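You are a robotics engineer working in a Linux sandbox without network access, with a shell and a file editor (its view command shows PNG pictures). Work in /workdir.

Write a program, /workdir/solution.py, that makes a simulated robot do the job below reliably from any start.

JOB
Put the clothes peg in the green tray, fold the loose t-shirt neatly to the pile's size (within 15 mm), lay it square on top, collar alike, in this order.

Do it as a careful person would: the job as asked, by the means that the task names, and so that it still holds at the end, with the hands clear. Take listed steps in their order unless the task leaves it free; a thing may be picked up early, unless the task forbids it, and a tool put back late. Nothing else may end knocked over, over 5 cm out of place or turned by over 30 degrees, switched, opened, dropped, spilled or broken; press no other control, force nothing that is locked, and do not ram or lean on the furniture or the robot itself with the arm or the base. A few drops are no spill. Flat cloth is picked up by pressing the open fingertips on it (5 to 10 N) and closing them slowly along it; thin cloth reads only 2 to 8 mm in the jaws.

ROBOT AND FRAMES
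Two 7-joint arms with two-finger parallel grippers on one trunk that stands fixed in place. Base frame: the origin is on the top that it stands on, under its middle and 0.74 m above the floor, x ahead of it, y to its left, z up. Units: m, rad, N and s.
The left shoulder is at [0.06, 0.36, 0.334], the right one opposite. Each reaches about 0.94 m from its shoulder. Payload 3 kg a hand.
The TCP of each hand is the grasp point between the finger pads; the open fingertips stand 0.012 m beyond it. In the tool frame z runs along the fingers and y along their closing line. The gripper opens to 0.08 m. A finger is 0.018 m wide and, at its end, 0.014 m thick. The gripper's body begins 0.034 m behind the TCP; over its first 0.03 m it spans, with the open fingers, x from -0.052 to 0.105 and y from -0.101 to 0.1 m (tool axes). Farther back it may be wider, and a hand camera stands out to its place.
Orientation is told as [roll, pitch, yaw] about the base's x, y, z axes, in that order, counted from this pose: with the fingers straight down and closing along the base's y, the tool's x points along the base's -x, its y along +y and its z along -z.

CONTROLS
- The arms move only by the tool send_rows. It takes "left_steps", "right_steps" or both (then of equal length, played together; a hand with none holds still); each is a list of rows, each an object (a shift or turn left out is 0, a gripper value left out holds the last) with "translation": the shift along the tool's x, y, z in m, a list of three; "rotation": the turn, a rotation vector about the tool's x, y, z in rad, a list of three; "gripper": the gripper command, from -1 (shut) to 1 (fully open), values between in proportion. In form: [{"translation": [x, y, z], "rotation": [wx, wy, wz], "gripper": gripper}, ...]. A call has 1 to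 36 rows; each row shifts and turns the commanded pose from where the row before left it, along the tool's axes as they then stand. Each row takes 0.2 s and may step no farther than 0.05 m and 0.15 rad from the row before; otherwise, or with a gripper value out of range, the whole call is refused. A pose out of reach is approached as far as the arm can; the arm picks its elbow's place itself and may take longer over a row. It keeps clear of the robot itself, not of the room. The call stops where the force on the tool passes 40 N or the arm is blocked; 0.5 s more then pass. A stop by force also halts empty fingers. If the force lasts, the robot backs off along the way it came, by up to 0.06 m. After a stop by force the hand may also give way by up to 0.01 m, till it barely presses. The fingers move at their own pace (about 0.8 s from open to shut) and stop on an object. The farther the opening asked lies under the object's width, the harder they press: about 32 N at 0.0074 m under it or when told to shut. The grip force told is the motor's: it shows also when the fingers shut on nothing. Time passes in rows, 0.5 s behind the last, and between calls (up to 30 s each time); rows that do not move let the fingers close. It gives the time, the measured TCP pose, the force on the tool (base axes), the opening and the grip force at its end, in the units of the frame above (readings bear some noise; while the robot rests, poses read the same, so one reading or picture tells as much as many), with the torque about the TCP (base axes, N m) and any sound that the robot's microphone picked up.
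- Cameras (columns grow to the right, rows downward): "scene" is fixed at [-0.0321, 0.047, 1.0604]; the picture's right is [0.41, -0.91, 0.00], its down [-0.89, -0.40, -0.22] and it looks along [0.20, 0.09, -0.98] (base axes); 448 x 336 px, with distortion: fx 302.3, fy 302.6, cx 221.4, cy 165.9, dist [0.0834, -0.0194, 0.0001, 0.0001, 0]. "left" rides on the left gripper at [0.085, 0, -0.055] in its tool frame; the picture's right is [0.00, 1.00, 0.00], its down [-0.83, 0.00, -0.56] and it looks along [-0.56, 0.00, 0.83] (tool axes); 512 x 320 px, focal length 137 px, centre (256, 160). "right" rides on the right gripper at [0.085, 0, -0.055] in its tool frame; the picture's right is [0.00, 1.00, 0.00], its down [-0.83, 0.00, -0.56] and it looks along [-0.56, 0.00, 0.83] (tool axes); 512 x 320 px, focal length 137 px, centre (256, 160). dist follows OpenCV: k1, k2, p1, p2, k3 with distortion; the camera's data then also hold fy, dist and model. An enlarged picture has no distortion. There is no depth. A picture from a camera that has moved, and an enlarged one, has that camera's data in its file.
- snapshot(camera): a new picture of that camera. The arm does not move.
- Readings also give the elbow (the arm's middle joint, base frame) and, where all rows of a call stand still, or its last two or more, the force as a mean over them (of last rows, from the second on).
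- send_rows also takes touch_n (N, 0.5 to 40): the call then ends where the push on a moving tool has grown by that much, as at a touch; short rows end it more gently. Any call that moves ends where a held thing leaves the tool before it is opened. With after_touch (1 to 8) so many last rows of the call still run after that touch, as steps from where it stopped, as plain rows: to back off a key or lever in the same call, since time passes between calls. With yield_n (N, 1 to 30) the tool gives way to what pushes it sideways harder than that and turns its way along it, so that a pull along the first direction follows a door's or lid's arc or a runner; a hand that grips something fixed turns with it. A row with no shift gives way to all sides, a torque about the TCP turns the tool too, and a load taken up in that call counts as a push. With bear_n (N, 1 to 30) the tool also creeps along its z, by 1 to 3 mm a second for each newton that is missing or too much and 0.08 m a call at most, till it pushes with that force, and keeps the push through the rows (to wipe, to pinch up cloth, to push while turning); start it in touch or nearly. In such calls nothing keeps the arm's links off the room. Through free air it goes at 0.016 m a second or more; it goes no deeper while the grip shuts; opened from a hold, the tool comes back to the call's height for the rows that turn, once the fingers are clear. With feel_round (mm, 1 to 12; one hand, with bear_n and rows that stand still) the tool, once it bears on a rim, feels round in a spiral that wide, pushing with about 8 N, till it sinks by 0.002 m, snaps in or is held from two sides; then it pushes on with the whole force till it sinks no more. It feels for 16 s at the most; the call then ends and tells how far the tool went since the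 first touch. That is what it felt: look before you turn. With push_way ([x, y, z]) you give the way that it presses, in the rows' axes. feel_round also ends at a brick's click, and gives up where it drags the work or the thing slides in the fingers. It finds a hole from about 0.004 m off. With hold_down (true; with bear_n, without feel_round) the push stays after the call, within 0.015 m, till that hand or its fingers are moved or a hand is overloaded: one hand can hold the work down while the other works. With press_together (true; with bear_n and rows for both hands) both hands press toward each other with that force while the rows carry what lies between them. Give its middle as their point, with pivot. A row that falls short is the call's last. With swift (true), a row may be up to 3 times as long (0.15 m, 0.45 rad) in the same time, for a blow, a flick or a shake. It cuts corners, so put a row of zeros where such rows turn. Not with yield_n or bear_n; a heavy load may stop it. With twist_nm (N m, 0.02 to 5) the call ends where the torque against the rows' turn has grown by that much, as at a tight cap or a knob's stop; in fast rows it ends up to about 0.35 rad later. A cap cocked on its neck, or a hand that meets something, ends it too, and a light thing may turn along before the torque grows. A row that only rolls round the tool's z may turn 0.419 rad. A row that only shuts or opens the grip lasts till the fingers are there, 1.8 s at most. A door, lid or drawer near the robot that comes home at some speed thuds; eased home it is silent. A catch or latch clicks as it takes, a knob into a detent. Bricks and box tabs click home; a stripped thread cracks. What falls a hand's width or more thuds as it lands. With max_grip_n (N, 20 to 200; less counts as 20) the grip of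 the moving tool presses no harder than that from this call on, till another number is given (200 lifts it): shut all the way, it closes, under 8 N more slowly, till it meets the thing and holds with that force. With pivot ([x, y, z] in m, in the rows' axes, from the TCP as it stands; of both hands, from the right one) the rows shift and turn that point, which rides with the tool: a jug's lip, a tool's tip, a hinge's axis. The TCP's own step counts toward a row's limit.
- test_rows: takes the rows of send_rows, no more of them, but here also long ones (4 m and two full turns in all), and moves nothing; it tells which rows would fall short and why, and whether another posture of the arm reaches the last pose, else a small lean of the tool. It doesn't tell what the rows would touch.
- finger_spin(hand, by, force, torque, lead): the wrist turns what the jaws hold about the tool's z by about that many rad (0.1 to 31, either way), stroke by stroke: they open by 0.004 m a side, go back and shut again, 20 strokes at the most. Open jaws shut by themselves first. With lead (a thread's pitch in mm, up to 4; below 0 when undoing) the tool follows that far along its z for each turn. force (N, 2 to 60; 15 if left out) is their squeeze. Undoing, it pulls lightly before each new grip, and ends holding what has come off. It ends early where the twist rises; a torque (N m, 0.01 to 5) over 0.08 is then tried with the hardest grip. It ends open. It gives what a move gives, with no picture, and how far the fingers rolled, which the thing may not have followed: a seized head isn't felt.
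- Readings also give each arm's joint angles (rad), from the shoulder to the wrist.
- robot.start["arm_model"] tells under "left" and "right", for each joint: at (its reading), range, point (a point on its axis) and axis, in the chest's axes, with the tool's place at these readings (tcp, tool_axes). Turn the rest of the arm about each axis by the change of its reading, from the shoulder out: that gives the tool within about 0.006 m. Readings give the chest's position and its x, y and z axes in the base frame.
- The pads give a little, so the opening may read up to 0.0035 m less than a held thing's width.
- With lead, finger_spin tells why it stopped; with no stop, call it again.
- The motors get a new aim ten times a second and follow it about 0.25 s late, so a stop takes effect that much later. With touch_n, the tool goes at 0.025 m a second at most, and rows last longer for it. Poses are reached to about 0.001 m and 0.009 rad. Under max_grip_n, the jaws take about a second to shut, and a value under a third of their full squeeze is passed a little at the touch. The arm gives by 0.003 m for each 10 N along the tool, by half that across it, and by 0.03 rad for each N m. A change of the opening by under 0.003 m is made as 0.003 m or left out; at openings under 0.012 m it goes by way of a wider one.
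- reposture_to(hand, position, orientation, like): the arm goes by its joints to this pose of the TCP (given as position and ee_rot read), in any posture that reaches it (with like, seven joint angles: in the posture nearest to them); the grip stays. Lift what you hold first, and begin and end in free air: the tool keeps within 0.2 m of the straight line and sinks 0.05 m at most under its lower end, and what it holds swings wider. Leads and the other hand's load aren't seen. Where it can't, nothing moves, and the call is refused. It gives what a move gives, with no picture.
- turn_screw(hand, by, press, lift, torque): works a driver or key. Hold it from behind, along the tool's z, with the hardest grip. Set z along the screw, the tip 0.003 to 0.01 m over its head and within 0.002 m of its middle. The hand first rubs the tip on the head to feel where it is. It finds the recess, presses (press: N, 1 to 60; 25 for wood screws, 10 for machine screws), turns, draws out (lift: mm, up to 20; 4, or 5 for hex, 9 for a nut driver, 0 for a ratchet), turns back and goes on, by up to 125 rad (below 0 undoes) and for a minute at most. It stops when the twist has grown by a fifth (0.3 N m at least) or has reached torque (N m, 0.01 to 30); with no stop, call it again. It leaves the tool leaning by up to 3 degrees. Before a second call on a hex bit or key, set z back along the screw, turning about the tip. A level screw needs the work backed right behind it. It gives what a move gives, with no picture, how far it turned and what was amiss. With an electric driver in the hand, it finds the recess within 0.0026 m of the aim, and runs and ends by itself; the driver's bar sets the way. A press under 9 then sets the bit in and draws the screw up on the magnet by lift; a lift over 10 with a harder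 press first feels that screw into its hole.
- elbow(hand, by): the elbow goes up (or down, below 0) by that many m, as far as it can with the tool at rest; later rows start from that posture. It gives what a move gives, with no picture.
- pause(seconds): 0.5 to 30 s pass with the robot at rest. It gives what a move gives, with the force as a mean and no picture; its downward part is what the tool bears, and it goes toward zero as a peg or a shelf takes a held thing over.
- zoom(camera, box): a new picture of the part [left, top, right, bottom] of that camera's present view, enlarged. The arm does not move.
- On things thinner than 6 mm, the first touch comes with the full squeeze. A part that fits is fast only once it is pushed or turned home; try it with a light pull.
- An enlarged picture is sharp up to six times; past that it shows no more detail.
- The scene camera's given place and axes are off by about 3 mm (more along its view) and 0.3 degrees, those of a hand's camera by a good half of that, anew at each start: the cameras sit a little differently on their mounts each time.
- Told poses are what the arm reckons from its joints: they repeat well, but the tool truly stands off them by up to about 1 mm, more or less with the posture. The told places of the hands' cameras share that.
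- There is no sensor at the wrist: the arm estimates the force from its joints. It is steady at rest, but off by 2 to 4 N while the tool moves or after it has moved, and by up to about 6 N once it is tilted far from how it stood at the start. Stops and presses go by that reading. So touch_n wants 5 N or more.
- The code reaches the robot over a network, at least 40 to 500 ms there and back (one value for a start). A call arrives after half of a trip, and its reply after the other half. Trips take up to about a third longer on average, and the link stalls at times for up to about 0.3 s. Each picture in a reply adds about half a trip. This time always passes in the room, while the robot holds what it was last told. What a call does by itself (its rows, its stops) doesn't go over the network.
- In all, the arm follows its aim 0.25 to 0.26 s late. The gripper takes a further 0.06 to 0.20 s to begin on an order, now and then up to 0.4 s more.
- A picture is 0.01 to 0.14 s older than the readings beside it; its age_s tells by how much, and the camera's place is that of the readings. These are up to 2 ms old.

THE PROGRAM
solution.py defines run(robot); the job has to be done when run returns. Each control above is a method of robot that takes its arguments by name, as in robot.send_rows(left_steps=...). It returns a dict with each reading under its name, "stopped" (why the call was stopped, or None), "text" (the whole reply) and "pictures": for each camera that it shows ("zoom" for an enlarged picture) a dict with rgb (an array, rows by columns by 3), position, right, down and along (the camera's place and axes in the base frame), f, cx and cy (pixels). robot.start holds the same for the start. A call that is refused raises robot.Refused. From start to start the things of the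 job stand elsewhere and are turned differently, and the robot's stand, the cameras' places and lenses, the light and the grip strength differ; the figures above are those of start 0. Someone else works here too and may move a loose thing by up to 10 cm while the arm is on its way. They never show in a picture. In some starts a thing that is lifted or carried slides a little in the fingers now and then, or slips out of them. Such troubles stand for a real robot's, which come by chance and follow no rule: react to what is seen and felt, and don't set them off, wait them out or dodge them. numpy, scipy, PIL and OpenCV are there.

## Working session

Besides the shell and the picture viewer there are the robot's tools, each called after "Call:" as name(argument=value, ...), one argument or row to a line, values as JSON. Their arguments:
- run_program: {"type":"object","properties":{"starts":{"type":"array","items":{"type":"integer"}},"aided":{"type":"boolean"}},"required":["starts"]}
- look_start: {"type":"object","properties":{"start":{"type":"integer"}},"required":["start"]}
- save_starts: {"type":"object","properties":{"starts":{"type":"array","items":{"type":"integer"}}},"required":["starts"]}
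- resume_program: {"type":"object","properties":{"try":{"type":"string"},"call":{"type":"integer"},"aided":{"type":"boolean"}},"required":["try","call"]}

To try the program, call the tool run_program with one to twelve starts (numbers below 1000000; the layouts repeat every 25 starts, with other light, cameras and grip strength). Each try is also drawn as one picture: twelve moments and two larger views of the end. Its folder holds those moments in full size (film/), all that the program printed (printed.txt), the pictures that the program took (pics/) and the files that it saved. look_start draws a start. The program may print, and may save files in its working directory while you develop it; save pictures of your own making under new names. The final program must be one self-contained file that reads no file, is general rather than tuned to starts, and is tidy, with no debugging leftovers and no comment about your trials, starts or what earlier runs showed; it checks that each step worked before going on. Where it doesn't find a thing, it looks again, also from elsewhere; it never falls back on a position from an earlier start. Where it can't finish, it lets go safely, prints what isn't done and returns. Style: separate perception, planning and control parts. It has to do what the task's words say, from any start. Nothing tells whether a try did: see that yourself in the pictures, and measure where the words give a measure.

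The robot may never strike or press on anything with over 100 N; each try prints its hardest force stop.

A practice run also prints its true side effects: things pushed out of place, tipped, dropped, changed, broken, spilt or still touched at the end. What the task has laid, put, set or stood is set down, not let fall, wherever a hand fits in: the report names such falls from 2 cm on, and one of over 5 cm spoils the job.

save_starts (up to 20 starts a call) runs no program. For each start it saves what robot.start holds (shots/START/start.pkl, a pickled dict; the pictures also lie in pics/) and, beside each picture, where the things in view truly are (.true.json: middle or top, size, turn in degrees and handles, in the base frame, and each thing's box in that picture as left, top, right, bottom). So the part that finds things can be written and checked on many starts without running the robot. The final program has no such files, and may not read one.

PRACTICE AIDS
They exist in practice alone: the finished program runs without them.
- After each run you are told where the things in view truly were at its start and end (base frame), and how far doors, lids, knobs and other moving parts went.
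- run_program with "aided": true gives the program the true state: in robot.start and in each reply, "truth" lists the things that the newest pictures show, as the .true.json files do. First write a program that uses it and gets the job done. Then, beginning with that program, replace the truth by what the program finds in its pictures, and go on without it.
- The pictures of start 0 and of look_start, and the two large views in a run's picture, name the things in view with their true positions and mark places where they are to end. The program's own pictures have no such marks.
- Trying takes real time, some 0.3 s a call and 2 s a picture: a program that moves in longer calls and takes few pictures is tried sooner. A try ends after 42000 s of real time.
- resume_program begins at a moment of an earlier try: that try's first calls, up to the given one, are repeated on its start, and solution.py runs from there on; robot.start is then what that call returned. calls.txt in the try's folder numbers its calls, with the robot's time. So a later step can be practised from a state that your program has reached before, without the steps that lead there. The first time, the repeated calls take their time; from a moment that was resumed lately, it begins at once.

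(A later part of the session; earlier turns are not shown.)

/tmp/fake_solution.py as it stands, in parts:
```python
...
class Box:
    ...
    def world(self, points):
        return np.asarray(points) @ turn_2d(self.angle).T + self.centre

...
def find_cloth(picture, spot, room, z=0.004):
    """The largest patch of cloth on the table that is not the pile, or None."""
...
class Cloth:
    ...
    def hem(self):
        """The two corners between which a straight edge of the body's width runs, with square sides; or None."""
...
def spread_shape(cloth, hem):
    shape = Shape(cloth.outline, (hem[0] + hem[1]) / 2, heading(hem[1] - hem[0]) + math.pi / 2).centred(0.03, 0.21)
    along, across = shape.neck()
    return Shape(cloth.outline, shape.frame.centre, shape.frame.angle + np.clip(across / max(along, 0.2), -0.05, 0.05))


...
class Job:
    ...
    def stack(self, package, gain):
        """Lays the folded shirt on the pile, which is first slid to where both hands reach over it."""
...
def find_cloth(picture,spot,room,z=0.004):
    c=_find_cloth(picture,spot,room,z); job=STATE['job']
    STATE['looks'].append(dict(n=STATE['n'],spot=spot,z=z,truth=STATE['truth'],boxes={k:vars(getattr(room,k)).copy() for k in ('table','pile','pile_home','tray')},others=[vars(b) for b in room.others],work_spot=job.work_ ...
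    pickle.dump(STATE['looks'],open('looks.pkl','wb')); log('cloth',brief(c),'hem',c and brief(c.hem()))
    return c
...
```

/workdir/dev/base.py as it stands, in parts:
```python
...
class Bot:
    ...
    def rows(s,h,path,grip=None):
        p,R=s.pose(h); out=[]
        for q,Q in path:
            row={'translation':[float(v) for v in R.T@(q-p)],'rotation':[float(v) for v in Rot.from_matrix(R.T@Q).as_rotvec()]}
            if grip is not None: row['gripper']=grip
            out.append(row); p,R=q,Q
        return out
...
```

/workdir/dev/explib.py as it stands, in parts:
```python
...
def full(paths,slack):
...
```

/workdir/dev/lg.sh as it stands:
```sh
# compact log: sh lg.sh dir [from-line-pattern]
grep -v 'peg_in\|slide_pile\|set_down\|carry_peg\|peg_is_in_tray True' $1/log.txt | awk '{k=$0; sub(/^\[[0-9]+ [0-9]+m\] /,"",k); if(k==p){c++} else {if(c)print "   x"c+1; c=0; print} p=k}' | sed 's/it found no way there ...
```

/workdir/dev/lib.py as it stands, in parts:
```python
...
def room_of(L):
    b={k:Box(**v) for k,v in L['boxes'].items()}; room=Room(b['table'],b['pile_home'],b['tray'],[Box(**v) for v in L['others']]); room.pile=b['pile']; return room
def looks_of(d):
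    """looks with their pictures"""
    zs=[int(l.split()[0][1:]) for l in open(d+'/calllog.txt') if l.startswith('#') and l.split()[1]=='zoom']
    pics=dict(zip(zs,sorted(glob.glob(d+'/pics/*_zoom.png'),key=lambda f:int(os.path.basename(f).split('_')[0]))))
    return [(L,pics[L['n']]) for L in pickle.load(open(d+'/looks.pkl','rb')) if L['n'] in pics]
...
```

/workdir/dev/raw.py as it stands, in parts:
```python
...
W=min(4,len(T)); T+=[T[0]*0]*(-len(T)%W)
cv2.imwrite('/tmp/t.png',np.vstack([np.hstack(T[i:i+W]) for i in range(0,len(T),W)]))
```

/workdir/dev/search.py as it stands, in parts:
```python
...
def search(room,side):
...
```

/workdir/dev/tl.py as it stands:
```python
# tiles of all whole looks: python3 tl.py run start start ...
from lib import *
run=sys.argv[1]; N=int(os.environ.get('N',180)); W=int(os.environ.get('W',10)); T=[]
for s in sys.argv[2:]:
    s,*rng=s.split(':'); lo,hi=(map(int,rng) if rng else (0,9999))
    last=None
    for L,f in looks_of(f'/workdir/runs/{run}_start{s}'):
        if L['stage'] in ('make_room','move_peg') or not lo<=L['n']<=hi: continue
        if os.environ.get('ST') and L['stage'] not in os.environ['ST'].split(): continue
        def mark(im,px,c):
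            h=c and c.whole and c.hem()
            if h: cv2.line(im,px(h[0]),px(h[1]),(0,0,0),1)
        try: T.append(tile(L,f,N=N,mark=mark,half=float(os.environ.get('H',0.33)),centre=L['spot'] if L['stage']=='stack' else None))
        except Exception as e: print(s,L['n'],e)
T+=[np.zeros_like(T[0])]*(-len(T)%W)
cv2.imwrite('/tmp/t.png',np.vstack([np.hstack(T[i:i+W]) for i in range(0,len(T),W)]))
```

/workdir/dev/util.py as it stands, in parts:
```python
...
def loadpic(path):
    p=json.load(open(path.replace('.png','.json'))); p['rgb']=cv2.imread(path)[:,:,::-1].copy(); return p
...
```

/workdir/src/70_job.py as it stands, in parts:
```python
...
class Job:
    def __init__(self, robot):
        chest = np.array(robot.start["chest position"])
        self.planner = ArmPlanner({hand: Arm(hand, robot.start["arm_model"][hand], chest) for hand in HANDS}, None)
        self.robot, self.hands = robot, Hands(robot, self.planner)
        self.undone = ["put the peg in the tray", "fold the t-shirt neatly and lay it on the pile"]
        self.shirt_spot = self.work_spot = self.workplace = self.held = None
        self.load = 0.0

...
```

```bash
cd /workdir; for s in 27 29 32 33 35 48 25 37; do echo "== $s"; grep -h 'shape Shape\|strip_fault' runs/051_start$s/log.txt | sed 's/shape Shape(Box([^)]*))//; s/ends.*edges//; s/  */ /g' | head -7; done; cat src/10_geom.py | sed -n 1,97p
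```

```text
== 27
[219 69m] neck [423 3] [ 77 83 85 89 91 95 97 102 102] [-153 -154 -155 -157 -158 -193 -201 -207 -147]
[234 73m] neck [419 1] [68 76 78 83 86 90 93 98 99] [-85 -85 -86 -86 -85 -85 -83 -82 -84]
[234 73m] < strip_fault 0.009
[254 78m] neck [434 3] [ 0 0 0 0 0 88 91 92 80] [ 0 0 0 0 0 -89 -89 -90 -85]
== 29
[145 56m] neck [428 5] [83 87 89 90 91 93 94 95 96] [-149 -149 -148 -147 -148 -183 -195 -189 -151]
[160 60m] neck [425 0] [74 79 82 83 85 87 89 91 92] [-92 -91 -91 -93 -93 -93 -93 -95 -96]
[160 60m] < strip_fault 0.006
[180 68m] neck [432 0] [ 0 0 0 0 0 95 94 93 84] [ 0 0 0 0 0 -81 -87 -90 -82]
[358 121m] neck [427 5] [83 87 90 90 91 91 91 90 90] [-143 -146 -148 -149 -151 -190 -190 -192 -148]
[374 124m] neck [423 -3] [75 78 81 81 81 83 83 81 81] [ -92 -93 -96 -97 -100 -97 -98 -100 -100]
[374 124m] < strip_fault 0.011
== 32
[160 53m] neck [427 5] [73 76 81 85 87 89 92 94 94] [-154 -154 -153 -152 -152 -156 -182 -187 -114]
[175 57m] neck [421 -2] [63 67 73 78 80 82 85 88 88] [-92 -94 -96 -96 -95 -94 -92 -92 -89]
[175 57m] < strip_fault 0.014
[318 100m] neck [411 3] [90 90 93 95 95 95 96 97 96] [-134 -133 -134 -134 -136 -140 -196 -207 -154]
[333 104m] neck [412 21] [81 83 87 91 93 93 95 96 95] [-87 -88 -91 -94 -96 -95 -96 -97 -93]
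[333 104m] < strip_fault 0.016
== 33
[157 46m] neck [427 1] [81 86 86 87 86 85 85 85 81] [-138 -141 -143 -147 -151 -188 -191 -189 -127]
[172 53m] neck [425 -7] [74 78 78 78 78 76 75 75 72] [ -96 -101 -103 -101 -100 -99 -98 -99 -98]
[172 53m] < strip_fault 0.013
[259 74m] neck [436 -1] [95 97 97 96 95 92 92 89 87] [-135 -137 -141 -144 -147 -200 -236 -202 -118]
[279 80m] neck [426 -18] [67 71 74 75 75 74 74 72 69] [-83 -84 -91 -95 -96 -95 -95 -94 -92]
[279 80m] < strip_fault 0.024
== 35
[139 46m] neck [424 9] [ 82 85 89 92 93 94 96 98 102] [-134 -140 -143 -144 -146 -187 -179 -176 -130]
[154 52m] neck [421 1] [74 76 80 82 84 85 86 87 90] [-84 -93 -96 -98 -97 -95 -94 -93 -93]
[154 52m] < strip_fault 0.010
[174 58m] neck [419 -2] [ 0 0 0 0 0 90 92 94 98] [ 0 0 0 0 0 -96 -96 -93 -89]
[361 121m] neck [434 -3] [95 94 93 91 89 88 86 85 83] [-135 -138 -140 -143 -146 -195 -214 -194 -115]
[376 124m] neck [426 -7] [84 84 83 83 82 80 79 79 78] [ -88 -92 -96 -98 -100 -99 -102 -103 -103]
[376 124m] < strip_fault 0.012
== 48
[147 51m] neck [425 12] [57 73 82 86 88 90 91 94 95] [-162 -159 -159 -158 -157 -155 -191 -188 -156]
[162 55m] neck [422 5] [50 67 76 79 82 83 85 88 88] [ -99 -100 -105 -104 -103 -99 -97 -97 -97]
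[162 55m] < strip_fault 0.005
[182 60m] neck [433 -20] [ 0 0 0 0 0 98 96 93 86] [ 0 0 0 0 0 -99 -94 -95 -91]
[413 116m] neck [434 10] [ 85 92 94 95 95 96 98 101 105] [-151 -150 -149 -148 -150 -184 -214 -190 -124]
[433 121m] neck [426 4] [68 76 81 83 85 88 91 95 98] [-128 -118 -109 -99 -88 -85 -83 -79 -71]
[433 121m] < strip_fault 0.012
== 25
[157 42m] neck [412 6] [79 83 87 89 92 96 96 99 99] [-154 -157 -157 -157 -159 -201 -233 -231 -134]
[177 51m] neck [406 -15] [58 62 66 68 72 75 76 78 76] [-96 -98 -96 -93 -92 -91 -90 -89 -88]
[177 51m] < strip_fault 0.024
== 37
[308 102m] neck [431 4] [83 85 87 89 90 90 90 91 91] [-135 -134 -137 -141 -146 -197 -234 -198 -123]
[328 107m] neck [424 -15] [59 63 67 70 72 71 72 73 72] [-79 -85 -91 -94 -95 -94 -93 -91 -90]
[328 107m] < strip_fault 0.028
import collections
import contextlib
import functools
import heapq
import itertools
import math

import cv2
import numpy as np
from scipy import ndimage, optimize
from scipy.spatial.transform import Rotation

cv2.setNumThreads(1)

HANDS = ("left", "right")
OTHER = {"left": "right", "right": "left"}
SHOULDER = {"left": np.array([0.06, 0.36]), "right": np.array([0.06, -0.36])}
FINGERS_DOWN = np.diag([-1.0, 1.0, -1.0])
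FULL_OPENING = 0.08


class Trouble(Exception):
    """A step did not work out; the message says which."""


class NoRoom(Trouble):
    """A step could not be planned; nothing was touched."""


# ================================================================ geometry

def unit(v):
    v = np.asarray(v, float)
    return v / np.maximum(np.linalg.norm(v, axis=-1, keepdims=True), 1e-9)


def heading(v):
    v = np.asarray(v)
    return np.arctan2(v[..., 1], v[..., 0])


def direction(angle):
    return np.stack([np.cos(angle), np.sin(angle)], -1)


def left_of(v):
    return np.asarray(v)[..., ::-1] * [-1, 1]


def wrap(angle, period=2 * math.pi):
    return (angle + period / 2) % period - period / 2


def dist(a, b):
    return np.linalg.norm(np.asarray(a, float) - b, axis=-1)


def turn_2d(angle):
    c, s = math.cos(angle), math.sin(angle)
    return np.array([[c, -s], [s, c]])


def pose(xy, z, yaw, pitch=0.0, roll=0.0):
    """A hand's pose: x, y, z, roll, pitch, yaw."""
    return np.array([xy[0], xy[1], z, roll, pitch, yaw], float)


def raised(hand_pose, z):
    return np.r_[hand_pose[:2], z, hand_pose[3:]]


def tool_axes(angles):
    angles = np.asarray(angles, float)
    turns = Rotation.from_euler("xyz", angles.reshape(-1, 3)).as_matrix()
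    return turns.reshape(angles.shape + (3,)) @ FINGERS_DOWN


class Box:
    """A rectangle on the table: centre, heading of its first axis, size along both axes, height."""

    def __init__(self, centre, angle, size, height=0.0):
        self.centre, self.angle = np.array(centre, float), float(angle)
        self.size, self.height = np.array(size, float), height

    def local(self, points):
        return (np.asarray(points) - self.centre) @ turn_2d(self.angle)

    def world(self, points):
        return np.asarray(points) @ turn_2d(self.angle).T + self.centre

    def corners(self):
        return self.world(np.array([[1, 1], [-1, 1], [-1, -1], [1, -1]]) * self.size / 2)

    def gap(self, points):
        """Distance from the outline, below 0 inside."""
        over = np.abs(self.local(points)) - self.size / 2
        return np.linalg.norm(np.maximum(over, 0), axis=-1) + np.minimum(over.max(-1), 0)
```

```bash
cd /workdir/dev; cat > slv.py <<'E'
# upper part of the shirt in its own frame at flat / fold1 / fold2: python3 slv.py run start:n_flat ...
from lib import *
run=sys.argv[1]; rows=[]
for a in sys.argv[2:]:
    s,n=a.split(':'); LL=[(L,f) for L,f in looks_of(f'/workdir/runs/{run}_start{s}') if L['n']>=int(n)][:3]; T=[]
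    for i,(L,f) in enumerate(LL):
        p=loadpic(f)
        if i==0: c=find_cloth(p,L['spot'],room_of(L),L['z']); fr=spread_shape(c,c.hem()).frame
        w=(0.26,0.2,0.12)[i]; o=(0,-0.06,0)[i]
        A,C=np.meshgrid(np.arange(0.45,0.2,-0.001),np.arange(w+o,-w+o,-0.001)[:int(2000*w)],indexing='ij'); P=fr.world(np.stack([A,C],-1)); P=np.concatenate([P,np.full(A.shape+(1,),0.01)],-1)-p['position']
        u=p['cx']+p['f']*(P@p['right'])/(P@p['along']); v=p['cy']+p['f']*(P@p['down'])/(P@p['along'])
        im=cv2.remap(p['rgb'][...,::-1].copy(),u.astype('f4'),v.astype('f4'),cv2.INTER_CUBIC); cv2.putText(im,f"{s}:{L['n']} {L['truth']['top_z'] if L['truth'] else ''}",(2,12),0,0.45,(0,0,0),1); T.append(im)
    rows.append(np.hstack(T))
cv2.imwrite('/tmp/t.png',np.vstack(rows))
E
python3 slv.py 051 5:103 29:130 33:239 35:341 37:288
```

```text
(no output)
```

View /tmp/t.png

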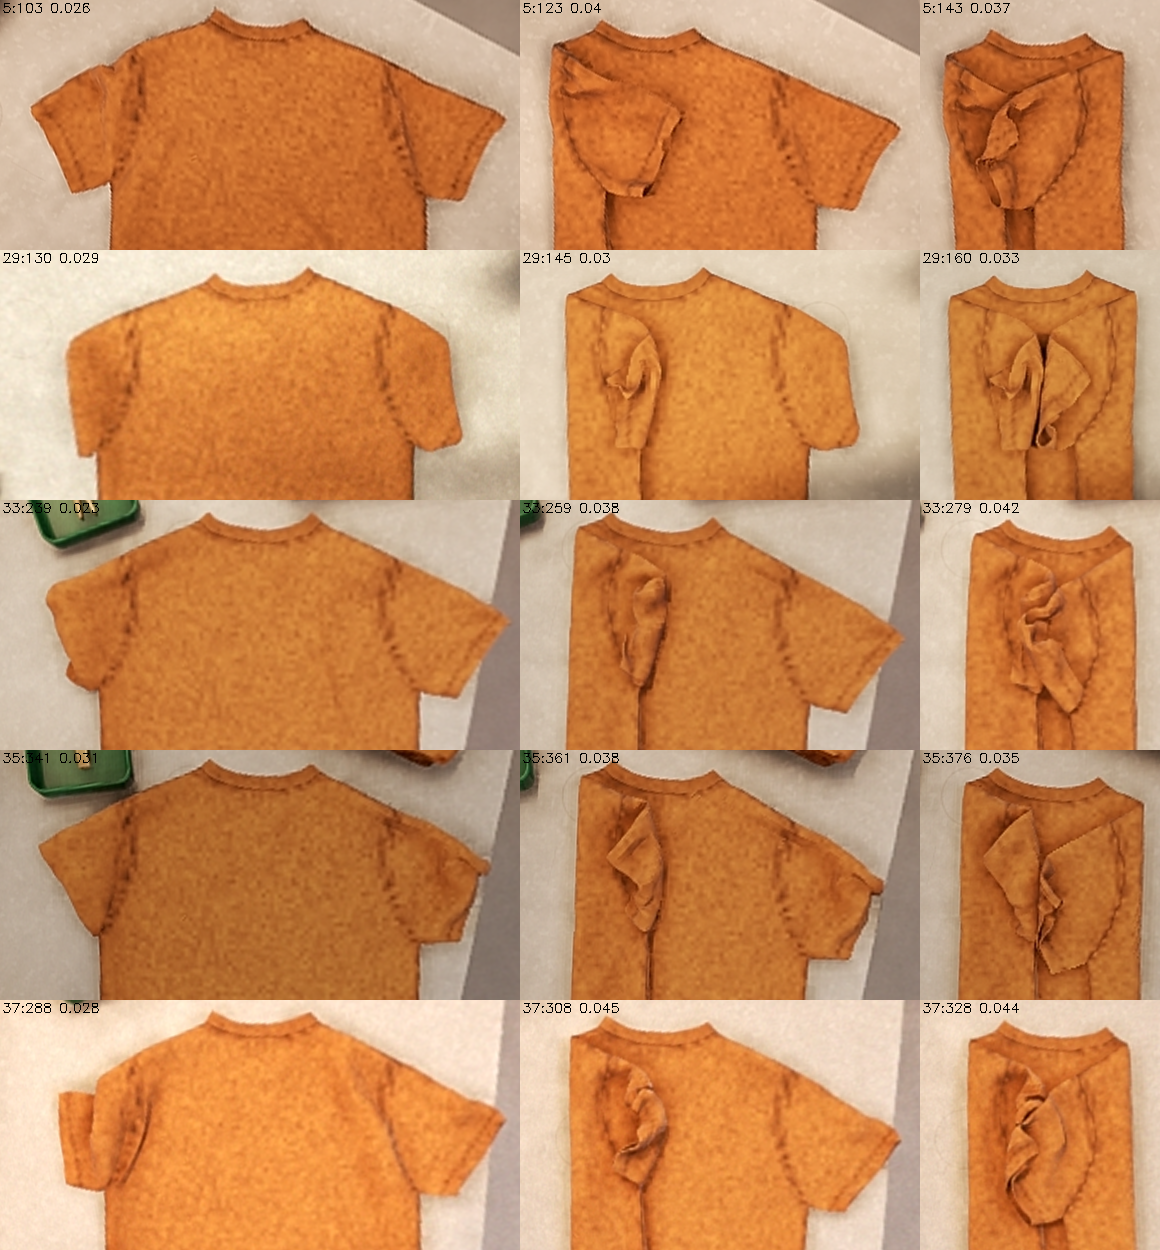

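```bash
cd /workdir/dev; cat > pz.py <<'E'
import sys,glob,re,numpy as np
rows=[]
for f in glob.glob(f'/workdir/runs/{sys.argv[1]}_start*/calllog.txt'):
    last={'left':[None,None],'right':[None,None]}; stage=''; k=0
    for l in open(f):
        m=re.match(r'    (left|right) p=(\[.*?\]) rot=(\[.*?\]) F=(\[.*?\]) w=(\S+)',l)
        if m: last[m[1]]=[last[m[1]][1],(eval(m[2])[2],eval(m[3])[1],eval(m[4])[2],float(m[5]))]
        m=re.search(r'\] > (\w+)',l)
        if m and m[1] not in('drag_pile','set_down'): stage=m[1]; k=0
        if '] shape Shape' in l: k+=1
        if '] shut {' in l:
            for h in ('left','right'):
                if h in l:
                    a,b=last[h]; r=0.009*abs(np.sin(a[1]))-0.012*(1-np.cos(a[1]))
                    rows.append((stage+(str(k) if stage=='fold_and_stack' else '')+('+retry' if a[3]>0.037 else ''),a[0]-r,a[2],b[0]-r,b[2],b[3],abs(a[1])))
for s in sorted({r[0] for r in rows}):
    A=np.array([r[1:] for r in rows if r[0]==s]); print(f'{s:24s} n={len(A):3d} open z {A[:,0].mean()*1e3:.1f}±{A[:,0].std()*1e3:.1f} F {A[:,1].mean():.1f}±{A[:,1].std():.1f} | shut z {A[:,2].mean()*1e3:.1f}±{A[:,2].std()*1e3:.1f} F {A[:,3].mean():.1f} | w',np.histogram(A[:,4]*1e4,[0,7,22,28,42,58,200])[0])
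E
python3 pz.py 051; for a in 31:316 35:228 48:197; do grep -B7 -A2 "^\[${a#*:} .*STOPPED" ../runs/051_start${a%:*}/calllog.txt | cut -c1-110; echo; done
```

```text
carry_peg                n= 15 open z 17.3±3.1 F 0.7±1.2 | shut z 17.2±3.1 F 0.8 | w [ 2  0  0  0  0 13]
fold_and_stack0          n= 34 open z 15.3±0.9 F 4.8±3.8 | shut z 15.2±0.9 F 5.3 | w [ 1  3 15  9  1  5]
fold_and_stack0+retry    n= 11 open z 14.6±0.7 F 4.4±1.8 | shut z 14.5±1.0 F 5.2 | w [0 0 1 6 2 2]
fold_and_stack1          n= 30 open z 15.2±0.8 F 4.4±3.0 | shut z 15.1±0.7 F 4.8 | w [ 0  3 13 10  0  4]
fold_and_stack1+retry    n= 10 open z 14.6±0.3 F 6.1±3.1 | shut z 14.7±0.2 F 6.2 | w [0 0 1 6 2 1]
fold_and_stack2          n= 12 open z 15.4±0.7 F 5.7±3.4 | shut z 15.4±0.7 F 5.7 | w [0 3 3 6 0 0]
fold_and_stack2+retry    n=  8 open z 15.4±0.6 F 7.7±2.7 | shut z 15.5±0.7 F 6.8 | w [0 0 1 6 0 1]
fold_and_stack3          n=  8 open z 18.8±0.6 F 5.5±3.1 | shut z 18.7±0.5 F 5.5 | w [0 1 1 0 0 6]
fold_and_stack3+retry    n=  2 open z 18.4±0.3 F 6.1±0.9 | shut z 18.0±0.2 F 7.2 | w [0 1 0 0 0 1]
hang_and_spread          n=146 open z 14.9±1.2 F 3.9±3.6 | shut z 14.8±1.1 F 4.3 | w [ 0  3 31 87  9 16]
lay_by_hem               n= 76 open z 14.8±0.4 F 4.0±3.1 | shut z 14.7±0.4 F 4.3 | w [ 0  6 27 38  1  4]
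lay_by_hem+retry         n= 25 open z 14.5±0.3 F 5.6±3.5 | shut z 14.6±0.4 F 5.3 | w [ 0  0  2 18  0  5]
spread_by                n= 42 open z 14.6±0.5 F 3.8±3.1 | shut z 14.5±0.5 F 3.4 | w [ 0  0  5 33  3  1]
take_off_pile            n=  4 open z 61.1±0.8 F 5.5±2.0 | shut z 61.0±1.0 F 5.5 | w [0 0 1 2 1 0]
#314 send_rows 4 cpu 0.0 real 1.6s t=753.6
    left p=[0.108, 0.0645, 0.0541] rot=[0.003, 0.4, -0.064] F=[1.4, 0.2, 0.9] w=0.0324 g=0.0 J=[1.393, 0.112, 
    right p=[0.3147, -0.1159, 0.0531] rot=[-0.002, -0.285, 2.831] F=[1.1, -0.1, 1.8] w=0.0322 g=0.0 J=[0.489, 
#315 send_rows 3 cpu 0.0 real 11.6s t=755.3
    left p=[0.1079, 0.0642, 0.0166] rot=[0.002, 0.323, -0.047] F=[5.4, 2.3, 25.4] w=0.0226 g=1.2 J=[1.396, 0.2
    right p=[0.3152, -0.1142, 0.0163] rot=[0.0, -0.209, 2.775] F=[1.7, -0.7, 2.8] w=0.0323 g=0.4 J=[0.518, 0.3
#316 send_rows 5 cpu 0.0 real 33.1s t=758.1
[316 99m] STOPPED send_rows stopped in row 3 (left hand): the force on the tool passed its limit at 58 N (the 
    left p=[0.1079, 0.0647, 0.0181] rot=[0.007, 0.323, -0.046] F=[-0.2, 1.8, 1.4] w=0.0036 g=3.2 J=[1.398, 0.2
    right p=[0.3153, -0.114, 0.0166] rot=[-0.002, -0.213, 2.775] F=[0.8, 0.8, 1.6] w=0.0029 g=19.4 J=[0.511, 0

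[225 76m] cloth Cloth([0.275 0.151],area 0.063,print False,whole False) hem None
[225 76m] choose [0.015] 1 {'left': ([0.321, 0.368], [0.644, 0.109]), 'right': ([0.179, -0.018], [0.299, -0.18
#226 reposture_to left cpu 0.6 real 27.2s t=499.8
    left p=[0.3209, 0.3679, 0.1285] rot=[-0.321, 0.487, -1.04] F=[0.0, 0.6, 1.2] w=0.0347 g=0.0 J=[0.037, -0.1
#227 send_rows 5 cpu 0.0 real 18.8s t=501.5
    left p=[0.321, 0.3686, 0.0537] rot=[0.0, 0.405, -0.752] F=[2.1, 0.9, -0.2] w=0.0316 g=0.0 J=[0.003, 0.073,
#228 send_rows 3 cpu 0.0 real 15.8s t=502.9
[228 77m] STOPPED send_rows stopped in row 3 (left hand): the force on the tool passed its limit at 53 N (the 
    left p=[0.3228, 0.3676, 0.0399] rot=[0.039, 0.386, -0.718] F=[0.4, -0.3, 13.4] w=0.0316 g=0.1 J=[0.017, 0.
    TEXT stopped in row 3 (left hand): the force on the tool passed its limit at 53 N (the readings are from a

[194 60m] < see_pile Box([ 0.392 -0.459],51,[0.227 0.188])
[194 60m] choose [0.016] 1 {'right': ([0.388, -0.458], [0.42, -0.468])}
#195 reposture_to right cpu 0.2 real 1.4s t=433.0
    right p=[0.3887, -0.4581, 0.1647] rot=[-0.012, 0.148, -0.249] F=[1.1, -0.9, -0.3] w=0.0754 g=0.0 J=[-0.278
#196 send_rows 2 cpu 0.0 real 0.9s t=434.1
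    right p=[0.388, -0.4574, 0.0908] rot=[0.005, -0.002, -0.304] F=[1.4, -0.4, 1.1] w=0.0754 g=0.1 J=[-0.272, 
#197 send_rows 3 cpu 0.0 real 2.2s t=436.3
[197 60m] STOPPED send_rows stopped in row 3 (right hand): the force on the tool passed its limit at 40 N (the
    right p=[0.3876, -0.4579, 0.0537] rot=[0.0, 0.002, -0.302] F=[-0.1, -0.3, 0.2] w=0.0754 g=0.0 J=[-0.264, 0
    TEXT stopped in row 3 (right hand): the force on the tool passed its limit at 40 N (the readings are from 
```

```bash
cd /workdir; for s in 28 31; do grep -h 'rehearsed\|lay_by_hem\|choose\|parking' runs/051_start$s/log.txt | awk '/lay_by_hem|rehearsed|parking/{p=1} p' | grep -v 'choose \[.*{.\(left\|right\).: ([^)]*)}' | cut -c1-200 | sed 's/,\[0. 0.\]//g' | awk '/> lay_by_hem/{n++} (n>=1 && n<=4) || /rehearsed|parking/' | head -22; echo; done; cd dev; ST="lay_flat" N=190 W=7 H=0.42 python3 tl.py 051 28:105:224 31:210:330
```

```text
[46 3m] < parking_place Box([0.567 0.266],126,[0.226 0.188])
[49 3m] < rehearsed ((Box([0.22 0.24],300),1),(Box([0.2  0.22],310),1))
[111 39m] > lay_by_hem  ([0.35  0.283],[0.097 0.137]) False
[111 40m] < rehearsed ((Box([0.19  0.225],310),1),(Box([0.178 0.213],305),-1),(Box([0.178 0.213],305),1))
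[111 40m] choose [0.009] 1 {'left': ([0.339, 0.268], [0.286, 0.332]), 'right': ([0.116, 0.139], [0.068, 0.149])}
[127 53m] < lay_by_hem laid
[133 53m] > lay_by_hem  ([0.277 0.339],[0.046 0.149]) True
[133 53m] choose FAILED [-0.104, -0.101, -0.169, -0.163, -0.096, -0.165]
[133 54m] < rehearsed ((Box([0.2 0.2],290),-1),(Box([0.2  0.24],310),-1),(Box([0.2  0.22],300),-1))
[133 54m] choose [-0.014, -0.017, -0.003, -0.166, -0.017, -0.156] 30 {'left': ([0.064, 0.154], [0.067, 0.166]), 'right': ([0.269, 0.322], [0.313, 0.308])}
[150 60m] < lay_by_hem turned
[156 61m] > lay_by_hem  ([0.338 0.304],[0.067 0.162]) True
[156 61m] choose FAILED [-0.091, -0.088, -0.182, -0.179, -0.027, -0.174]
[156 61m] choose [-0.026, -0.033, -0.015, -0.176, -0.018, -0.168] 12 {'left': ([0.327, 0.289], [0.282, 0.31]), 'right': ([0.086, 0.163], [0.05, 0.147])}
[172 66m] < lay_by_hem turned
[178 67m] > lay_by_hem  ([0.278 0.321],[0.04 0.13]) True
[178 67m] choose FAILED [-0.096, -0.041, -0.14, -0.134, -0.094, -0.086]
[178 67m] choose [-0.005, -0.018, -0.027, -0.102, -0.008, -0.112] 12 {'left': ([0.27, 0.304], [0.282, 0.31]), 'right': ([0.059, 0.134], [0.05, 0.147])}
[194 73m] < lay_by_hem turned

[50 2m] < parking_place Box([0.636 0.399],138,[0.227 0.188])
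[79 3m] < rehearsed ((Box([0.24 0.26],310),1),(Box([0.22 0.24],320),1))
[214 67m] > lay_by_hem  ([0.365 0.352],[0.135 0.167]) False
[214 67m] < rehearsed ((Box([0.19  0.013],40),1),(Box([ 0.24  -0.012],50),1),(Box([0.215 0.013],45),1))
[214 67m] choose [0.002, 0.009] 2 {'left': ([0.357, 0.336], [0.118, 0.063]), 'right': ([0.154, 0.171], [0.336, -0.119])}
[231 74m] < lay_by_hem laid
[237 74m] > lay_by_hem  ([0.117 0.081],[ 0.339 -0.127]) True
[237 74m] choose FAILED [-0.015, -0.006, -0.078, -0.017, -0.009, -0.022]
[237 74m] < rehearsed ((Box([0.2 0.2],290),-1),(Box([0.24 0.24],300),-1),(Box([0.2  0.22],300),-1))
[237 74m] choose [-0.001, -0.01, 0.0, -0.009, 0.004, 0.011] 23 {'left': ([0.135, 0.076], [0.083, 0.108]), 'right': ([0.332, -0.109], [0.266, -0.109])}
[253 80m] < lay_by_hem turned
[259 80m] > lay_by_hem  ([0.087 0.119],[ 0.272 -0.125]) True
[259 80m] choose FAILED [-0.075, -0.025, -0.103, -0.013, -0.061, -0.096]
[259 80m] choose [-0.013, -0.088, -0.007, 0.009] 4 {'left': ([0.104, 0.11], [0.083, 0.108]), 'right': ([0.268, -0.106], [0.266, -0.109])}
[270 86m] < lay_by_hem turned
[276 86m] > lay_by_hem  ([0.081 0.123],[ 0.278 -0.111]) True
[276 86m] choose FAILED [-0.02, -0.069, -0.084, -0.064, -0.025, -0.086]
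[276 86m] choose [-0.008, -0.102, -0.024, 0.002, 0.008] 5 {'left': ([0.098, 0.115], [0.118, 0.063]), 'right': ([0.273, -0.093], [0.336, -0.119])}
[287 91m] < lay_by_hem turned
```

View /tmp/t.png

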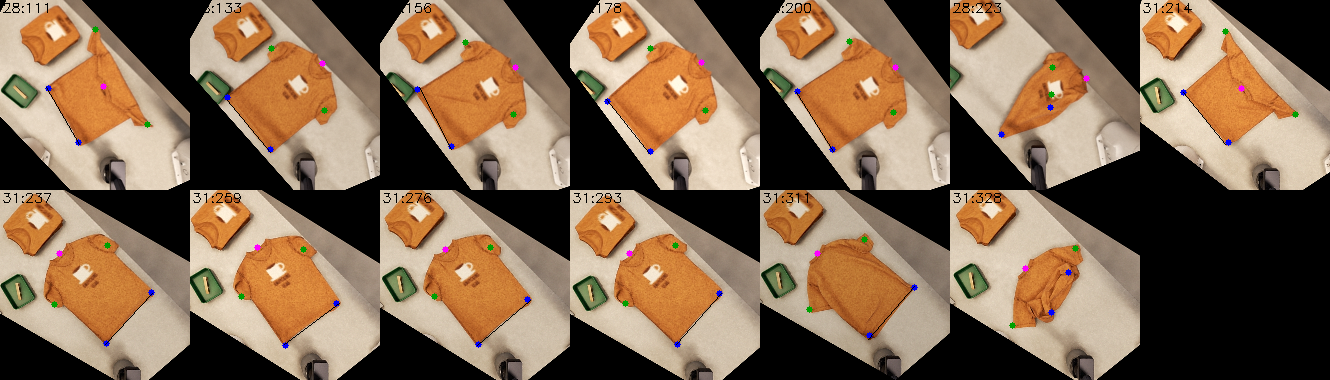

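```bash
cd /workdir; grep -n '^\[43[3-9]\|^\[44[0-5]\|^#43[0-9]\|^#44[0-2]' runs/051_start48/calllog.txt | cut -c1-250 | head -40; grep -c REFUSED runs/051_start*/log.txt | tr '\n' ' '; grep -h 'rehearsed\|parking\|stacking\|see_pile\|> drag' runs/051_start48/log.txt | cut -c1-150 | sed 's/,\[0. 0.\]//g' | head -30; cd dev; N=300 W=4 H=0.45 python3 tl.py 051 35:205:226 48:340:341
```

```text
1252:#430 reposture_to right cpu 0.0 real 2.3s t=946.4
1254:#431 reposture_to left cpu 0.0 real 1.6s t=948.6
1256:#432 snapshot left cpu 0.0 real 0.5s t=None
1257:#433 zoom left cpu 0.0 real 0.4s t=None
1259:[433 121m] cloth Cloth([0.305 0.03 ],area 0.077,print False,whole True) hem None
1260:[433 121m] shape Shape(Box([0.224 0.212],-64,[0. 0.])) neck [426   4] ends [ -3  -4  -6 -10  12] [404 423 416 422 418] edges [68 76 81 83 85 88 91 95 98] [-128 -118 -109  -99  -88  -85  -83  -79  -71]
1261:[433 121m]   truth [[-6, -102], [4, -2], [331, 74], [296, 3], [422, 7]] rect [[2, -131], [431, -46], [406, 100], [-12, 62]] 0.046 0.53
1262:[433 121m] < strip_fault 0.012
1267:[433 121m] choose [-0.01, -0.016, -0.003, -0.011, 0.009] 5 {'left': ([0.26, 0.235], [0.483, -0.12]), 'right': ([0.135, 0.157], [0.358, -0.198])}
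1268:#434 reposture_to left cpu 5.2 real 4.3s t=955.6
1270:[434 121m] reposture_to REFUSED it found no way there; nothing moved
1271:#435 reposture_to left cpu 0.1 real 1.2s t=957.3
1273:[435 121m] reposture_to REFUSED it found no way there; nothing moved
1274:#436 reposture_to left cpu 0.1 real 0.8s t=958.5
1276:[436 121m] reposture_to REFUSED it found no way there; nothing moved
1277:#437 reposture_to left cpu 0.1 real 0.8s t=959.8
1279:[437 121m] reposture_to REFUSED it found no way there; nothing moved
1280:#438 reposture_to left cpu 0.1 real 0.9s t=961.0
1282:[438 121m] reposture_to REFUSED it found no way there; nothing moved
1283:#439 reposture_to left cpu 0.1 real 0.8s t=962.3
1285:[439 121m] reposture_to REFUSED it found no way there; nothing moved
1286:#440 reposture_to left cpu 0.1 real 0.8s t=963.5
1288:[440 121m] reposture_to REFUSED it found no way there; nothing moved
1289:#441 reposture_to left cpu 0.1 real 1.0s t=964.7
1291:[441 121m] reposture_to REFUSED it found no way there; nothing moved
1292:#442 reposture_to left cpu 0.1 real 0.8s t=966.0
1294:[442 122m] reposture_to REFUSED it found no way there; nothing moved
1297:[443 122m] reposture_to REFUSED it found no way there; nothing moved
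1300:[444 122m] reposture_to REFUSED it found no way there; nothing moved
1303:[445 122m] reposture_to REFUSED it found no way there; nothing moved
1304:[445 122m] > set_down  [ 0.34  -0.041]
runs/051_start25/log.txt:1 runs/051_start27/log.txt:2 runs/051_start28/log.txt:1 runs/051_start29/log.txt:1 runs/051_start31/log.txt:1 runs/051_start32/log.txt:0 runs/051_start33/log.txt:0 runs/051_start34/log.txt:0 runs/051_start35/log.txt:0 runs/051_start37/log.txt:0 runs/051_start48/log.txt:44 runs/051_start5/log.txt:0 [51 2m] < parking_place Box([ 0.319 -0.425],44,[0.226 0.188])
[51 2m] > drag_pile  Box([ 0.319 -0.425],44,[0.226 0.188]) 
[55 2m] < rehearsed ((Box([ 0.5  -0.16],140),-1),(Box([ 0.26 -0.18],60),1))
[98 28m] < rehearsed ((Box([0.515 0.1  ],220),-1),(Box([ 0.278 -0.212],70),1),(Box([ 0.528 -0.1  ],155),-1))
[186 60m] < see_pile Box([ 0.319 -0.425],44,[0.227 0.188])
[186 60m] < stacking_place Box([ 0.418 -0.468],44,[0.226 0.188])
[186 60m] > drag_pile  Box([ 0.418 -0.468],44,[0.226 0.188]) 
[194 60m] < see_pile Box([ 0.392 -0.459],51,[0.227 0.188])
[202 61m] < see_pile Box([ 0.404 -0.462],48,[0.227 0.186])
[210 61m] < see_pile Box([ 0.408 -0.464],47,[0.227 0.187])
[218 61m] < see_pile Box([ 0.416 -0.467],46,[0.227 0.187])
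[248 73m] < parking_place Box([ 0.418 -0.468],44,[0.226 0.188])
[248 73m] > drag_pile  Box([ 0.418 -0.468],44,[0.226 0.188]) 
[251 73m] < rehearsed ((Box([ 0.5  -0.16],140),-1),(Box([ 0.26 -0.18],60),1))
[306 95m] < rehearsed ((Box([0.515 0.1  ],220),-1),(Box([ 0.528 -0.1  ],155),-1),(Box([ 0.278 -0.212],70),1))
[372 104m] < parking_place Box([ 0.418 -0.468],44,[0.226 0.188])
[372 104m] > drag_pile  Box([ 0.418 -0.468],44,[0.226 0.188]) 
[375 105m] < rehearsed ((Box([0.515 0.1  ],220),-1),(Box([0.24 0.2 ],290),1),(Box([0.24 0.2 ],290),-1))
[517 123m] < parking_place Box([ 0.418 -0.468],44,[0.226 0.188])
[517 123m] > drag_pile  Box([ 0.418 -0.468],44,[0.226 0.188]) 
[520 123m] < rehearsed ((Box([ 0.5  -0.16],140),-1),(Box([ 0.26 -0.18],60),1))
```

View /tmp/t.png

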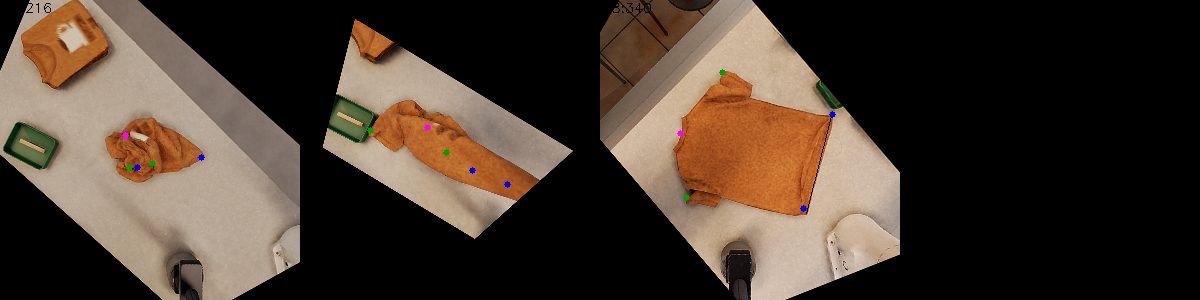

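```bash
cd /workdir; cp -r src /tmp/src_051; cat dev/fake.py; cat dev/all.sh dev/ed.py
```

```text
import os,sys,pickle,glob,traceback
sys.path.insert(0,'/workdir/dev')
start=int(sys.argv[1]); flip=len(sys.argv)>2
os.makedirs(f'/tmp/fake/999_start{start}',exist_ok=True); os.chdir(f'/tmp/fake/999_start{start}')
exec(open('/tmp/fake_solution.py').read())
from util import loadpic
from truthroom import truth_room
S=pickle.load(open(f'/workdir/shots/{start%25}/start.pkl','rb')); TR=truth_room(start)
arms={h:Arm(h,S['arm_model'][h],np.array([0,0,0.334])) for h in HANDS}
d=glob.glob(f'/workdir/runs/0[23][90]_start{200+start%25}')
real={f.split('/')[-1][:-4]:loadpic(f) for f in sorted(glob.glob(d[0]+'/pics/00*.png'))} if d else {}
queue=[real[k] for k in real if not k.startswith('000')][:6]
OUT=np.array([(0,0.159),(0.25,0.159),(0.25,0.2),(0.33,0.24),(0.385,0.15),(0.43,0.053),(0.422,0)]); OUT=np.r_[OUT,OUT[::-1]*[1,-1]].astype('f4')
M=np.array([(a,b) for a in np.arange(0,0.44,0.004) for b in np.arange(-0.24,0.241,0.004) if cv2.pointPolygonTest(OUT,(a,b),False)>=0])
class R:
    class Refused(Exception): pass
    def __init__(s):
        s.q={h:np.array(S[h+'_joint angles']) for h in arms}; s.w={h:0.08 for h in arms}; s.held={}; s.trail={}
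        a=heading(TR['along']); s.table=Box(TR['along']*(TR['s0']+TR['s1'])/2+TR['back']*(TR['front_t']+TR['back_t'])/2,a,(TR['s1']-TR['s0'],TR['back_t']-TR['front_t']))
        s.pile=Box(TR['pile']['centre'][:2],math.radians(TR['pile']['yaw']+90),(0.229,0.189),0.042); s.home=s.pile.centre.copy()
        s.tray=Box(TR['tray']['centre'][:2],math.radians(TR['tray']['yaw']),(0.13,0.10),0.028); s.sign=Box(TR['sign'],a,(0.21,0.117),0.134)
        s.peg=Box(TR['peg']['centre'][:2],math.radians(TR['peg']['yaw']),PEG_SIZE,0.014)
        c=np.array(TR['heap']['centre'][:2]); tip=np.array(TR['heap']['own_corners'][3][:2]); s.sign1=(1 if flip else -1)*(1 if s.pile.centre[1]>0 else 1)
        g=dist(M,(0.33,0.24*s.sign1)); rnd=np.random.default_rng(0); u=unit(c-tip)
        s.W=np.where((g<0.08)[:,None],tip+g[:,None]*direction(heading(u)+rnd.uniform(-.7,.7,len(g))),c+0.01*u+0.095*np.sqrt(rnd.random((len(g),1)))*direction(rnd.uniform(0,7,len(g))))
        s.up=False; s.z=0.003; s.start={**S,**s.rep()}
        if real: s.start['pictures']={k:real['000_'+k] for k in ('scene','left','right')}
    def tcp(s,h): return arms[h].forward(s.q[h])[2:]
    def rep(s):
        r=dict(text='',stopped=None)
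        for h in arms:
            p,A=s.tcp(h); r[h+'_position']=p.round(4); r[h+'_ee_rot']=Rotation.from_matrix(A@FINGERS_DOWN).as_euler('xyz').round(3); r[h+'_joint angles']=s.q[h].round(3); r[h+'_force']=[0,0,0]
            r[h+'_gripper_width']=0.006 if h in s.held else s.w[h]; r[h+'_grasp_force']=30*(s.w[h]<0.003)
        return r
    def release(s):
        hs=list(s.held); T={h:np.array(s.trail[h]) for h in hs}; top=max(t[:,2].max() for t in T.values()); t0=T[hs[0]]
        if s.held[hs[0]]=='peg': s.peg=Box(t0[-1,:2],s.tray.angle,PEG_SIZE,0.014)
        elif len(hs)==2:
            a,b=[T[h][-1,:2] for h in hs]; a0,b0=[T[h][0,:2] for h in hs]; e=unit(b-a); n=left_of(e); n=n*np.sign(n@(t0[-5,:2]-a))
            if top>0.28 and t0[-1,2]<0.05:
                ma,mb=[M[s.held[h]] for h in hs]; me=unit(mb-ma); mn=left_of(me); off=(M-ma)@mn; sg=np.sign(off.mean()); off=off*sg
                s.W=(a+b)/2+((M-(ma+mb)/2)@me)[:,None]*e+np.where(off<-0.025,-off,off)[:,None]*n; s.up=sg*(left_of(e)@n)<0; s.z=0.003
            elif top>0.28: e0=unit(b0-a0); q=s.W-(a0+b0)/2; s.W=(a+b)/2+(q@e0)[:,None]*e+(1.07*np.abs(q@left_of(e0))-0.017)[:,None]*n; s.z=0.06; s.up=True
            else:
                bend=lambda p,p0:(p+p0)/2+unit(p-p0)*(0.005 if dist(p,p0)<0.15 else 0.018 if dist(p,p0)<0.3 else 0.014); m=bend(a,a0); n=left_of(unit(bend(b,b0)-m)); n=n*np.sign(n@(a0-a)); o=(s.W-m)@n; s.W=s.W-2*np.maximum(o,0)[:,None]*n
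        else: s.W=t0[-1,:2]+(M-M.mean(0))*0.45
        s.held={}
    def send_rows(s,**k):
        for i in range(len(k.get('left_steps') or k['right_steps'])):
            for h in arms:
                if h+'_steps' not in k: continue
                row=k[h+'_steps'][i]; p0,A=s.tcp(h)
                assert np.linalg.norm(row.get('rotation',[0]))<=0.15 and np.linalg.norm(row.get('translation',[0]))<=0.05*(3 if k.get('swift') else 1)
                p=p0+A@np.array(row.get('translation',[0,0,0])); s.q[h]=arms[h].follow(s.q[h],p,A@Rotation.from_rotvec(row.get('rotation',[0,0,0])).as_matrix())
                if h in s.held: s.trail[h].append(p)
                if p[2]<0.03 and s.w[h]>0.06 and s.pile.gap(p[:2])<0.009:
                    sh=(p-p0)[:2]*min(1,(0.009-s.pile.gap(p[:2]))/max(1e-6,dist(p,p0))); s.pile.centre=s.pile.centre+sh; s.W=s.W+sh*(s.z>0.05)
                if 'bear_n' in k: s.pile.centre=s.pile.centre+0.82*(p-p0)[:2]; s.pile.angle+=0.65*(A@row['rotation'])[2]
                if 'gripper' in row:
                    assert -1<=row['gripper']<=1
                    s.w[h]=(row['gripper']+1)*0.04
                    if s.w[h]>0.01 and h in s.held and p[2]<0.12 and dist(p,s.trail[h][0])>0.01: s.release()
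                    elif s.w[h]<0.003 and h not in s.held:
                        if dist(p[:2],s.peg.centre)<0.012: s.held[h]='peg'
                        elif dist(s.W,p[:2]).min()<0.012: s.held[h]=int(np.argmin(dist(s.W,p[:2])-0.1*dist(M,(0.22,0))))
                        s.trail[h]=[p]
        if len(s.held)==1:
            (h,i),=s.held.items()
            if i!='peg' and s.trail[h][-1][2]>0.15 and h+'_steps' in k:
                p=s.trail[h][-1]; e=unit(p[:2]-s.trail[h][-3][:2]); g=dist(M,M[i]); L=g.max()
                s.W=p[:2]-np.maximum(g-0.23,0)[:,None]*e+np.minimum(0.06,L-g)[:,None]*np.sin(M[:,:1]*900+M[:,1:]*700)*left_of(e)
        return s.rep()
    def reposture_to(s,hand,position,orientation,like): s.q[hand]=np.array(like); return s.rep()
    def render(s,camera,box):
        p,A=s.tcp(camera); k=min(512/(box[2]-box[0]),320/(box[3]-box[1]))
        pic=dict(position=p+A@[0.085,0,-0.055],right=A@[0,1,0],down=A@unit([-0.83,0,-0.56]),along=A@unit([-0.56,0,0.83]),f=137*k,cx=(256-box[0])*k,cy=(160-box[1])*k)
        im=np.full((int((box[3]-box[1])*k),int((box[2]-box[0])*k),3),70,'u1'); pic['rgb']=im
        def px(P):
            r=P-pic['position']; z=np.maximum(r@pic['along'],0.02); return np.c_[pic['cx']+pic['f']*(r@pic['right'])/z,pic['cy']+pic['f']*(r@pic['down'])/z].round().astype('i4')
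        def prism(c,z0,z1,col): cv2.fillConvexPoly(im,cv2.convexHull(px(np.vstack([np.insert(c,2,z,axis=1) for z in (z0,z1)]))),col)
        yy,xx=np.mgrid[:im.shape[0],:im.shape[1]]; ray=pic['along']+(xx-pic['cx'])[...,None]/pic['f']*pic['right']+(yy-pic['cy'])[...,None]/pic['f']*pic['down']
        im[s.table.gap(pic['position'][:2]+ray[...,:2]*(pic['position'][2]/np.maximum(-ray[...,2],1e-3))[...,None])<0]=190
        prism(s.tray.corners(),0.02,0.028,(50,110,60)); 
        if 'peg' not in s.held.values(): prism(s.peg.corners(),0.004,0.014,(190,150,110))
        prism(s.pile.world(np.array([(-.114,.094),(.09,.094),(.114,.05),(.114,-.05),(.09,-.094),(-.114,-.094)])),0.015,0.025,(200,100,40))
        rad=max(1,int(round(0.003*pic['f']/pic['position'][2])))
        for q in px(np.insert(s.W,2,s.z,axis=1)): cv2.circle(im,tuple(map(int,q)),rad,(200,100,40),-1)
        if s.up:
            for q in px(np.insert(s.W[dist(M,(0.28,0))<0.03],2,s.z,axis=1)): cv2.circle(im,tuple(map(int,q)),rad+1,(230,230,230),-1)
        return pic
    def pause(s,seconds): return s.rep()
    def snapshot(s,camera): return dict(text='',pictures={camera:queue.pop(0) if queue else s.render(camera,[0,0,512,320])})
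    def zoom(s,camera,box):
        pic=s.render(camera,box); cv2.imwrite(f'{STATE["n"]+1:03d}.png',pic['rgb'][:,:,::-1]); return dict(text='',pictures={'zoom':pic})
r=R(); Survey.other_things=lambda *a:[r.sign]
if not real: Survey.table=lambda *a:r.table
run(r)
b=box_around(r.W,r.pile.angle); print(start,'calls',STATE['n'],'cpu %.0f'%time.process_time(),'pile off %.3f'%dist(r.pile.centre,r.home),'shirt',r.pile.local(b.centre),b.size,'peg',r.tray.gap(r.peg.centre)<0)
cd /workdir/dev; cat ../src/[1-7]0_*.py hooks.py > /tmp/fake_solution.py; export OMP_NUM_THREADS=1 OPENBLAS_NUM_THREADS=1
for n in ${L:-0 1 2 3 4 5 6 7 8 9 10 11 12 13 14 15 16 17 18 19 20 21 23 24}; do echo $n; done | xargs -P2 -I{} sh -c "timeout ${T:-90} python fake.py {} $1 2>&1 | tr '\n' ' ' | cut -c1-230; echo"
def sub(p,*pairs):
    p='/workdir/'+p; s=open(p).read()
    for a,b in zip(pairs[::2],pairs[1::2]):
        assert s.count(a)==1,(p,a,s.count(a)); s=s.replace(a,b)
    open(p,'w').write(s)
def between(p,a,b,new):
    p='/workdir/'+p; s=open(p).read(); assert s.count(a)==1,(a,s.count(a)); i=s.index(a); j=s.index(b,i+1) if b else len(s)
    open(p,'w').write(s[:i]+new+s[j:])
```

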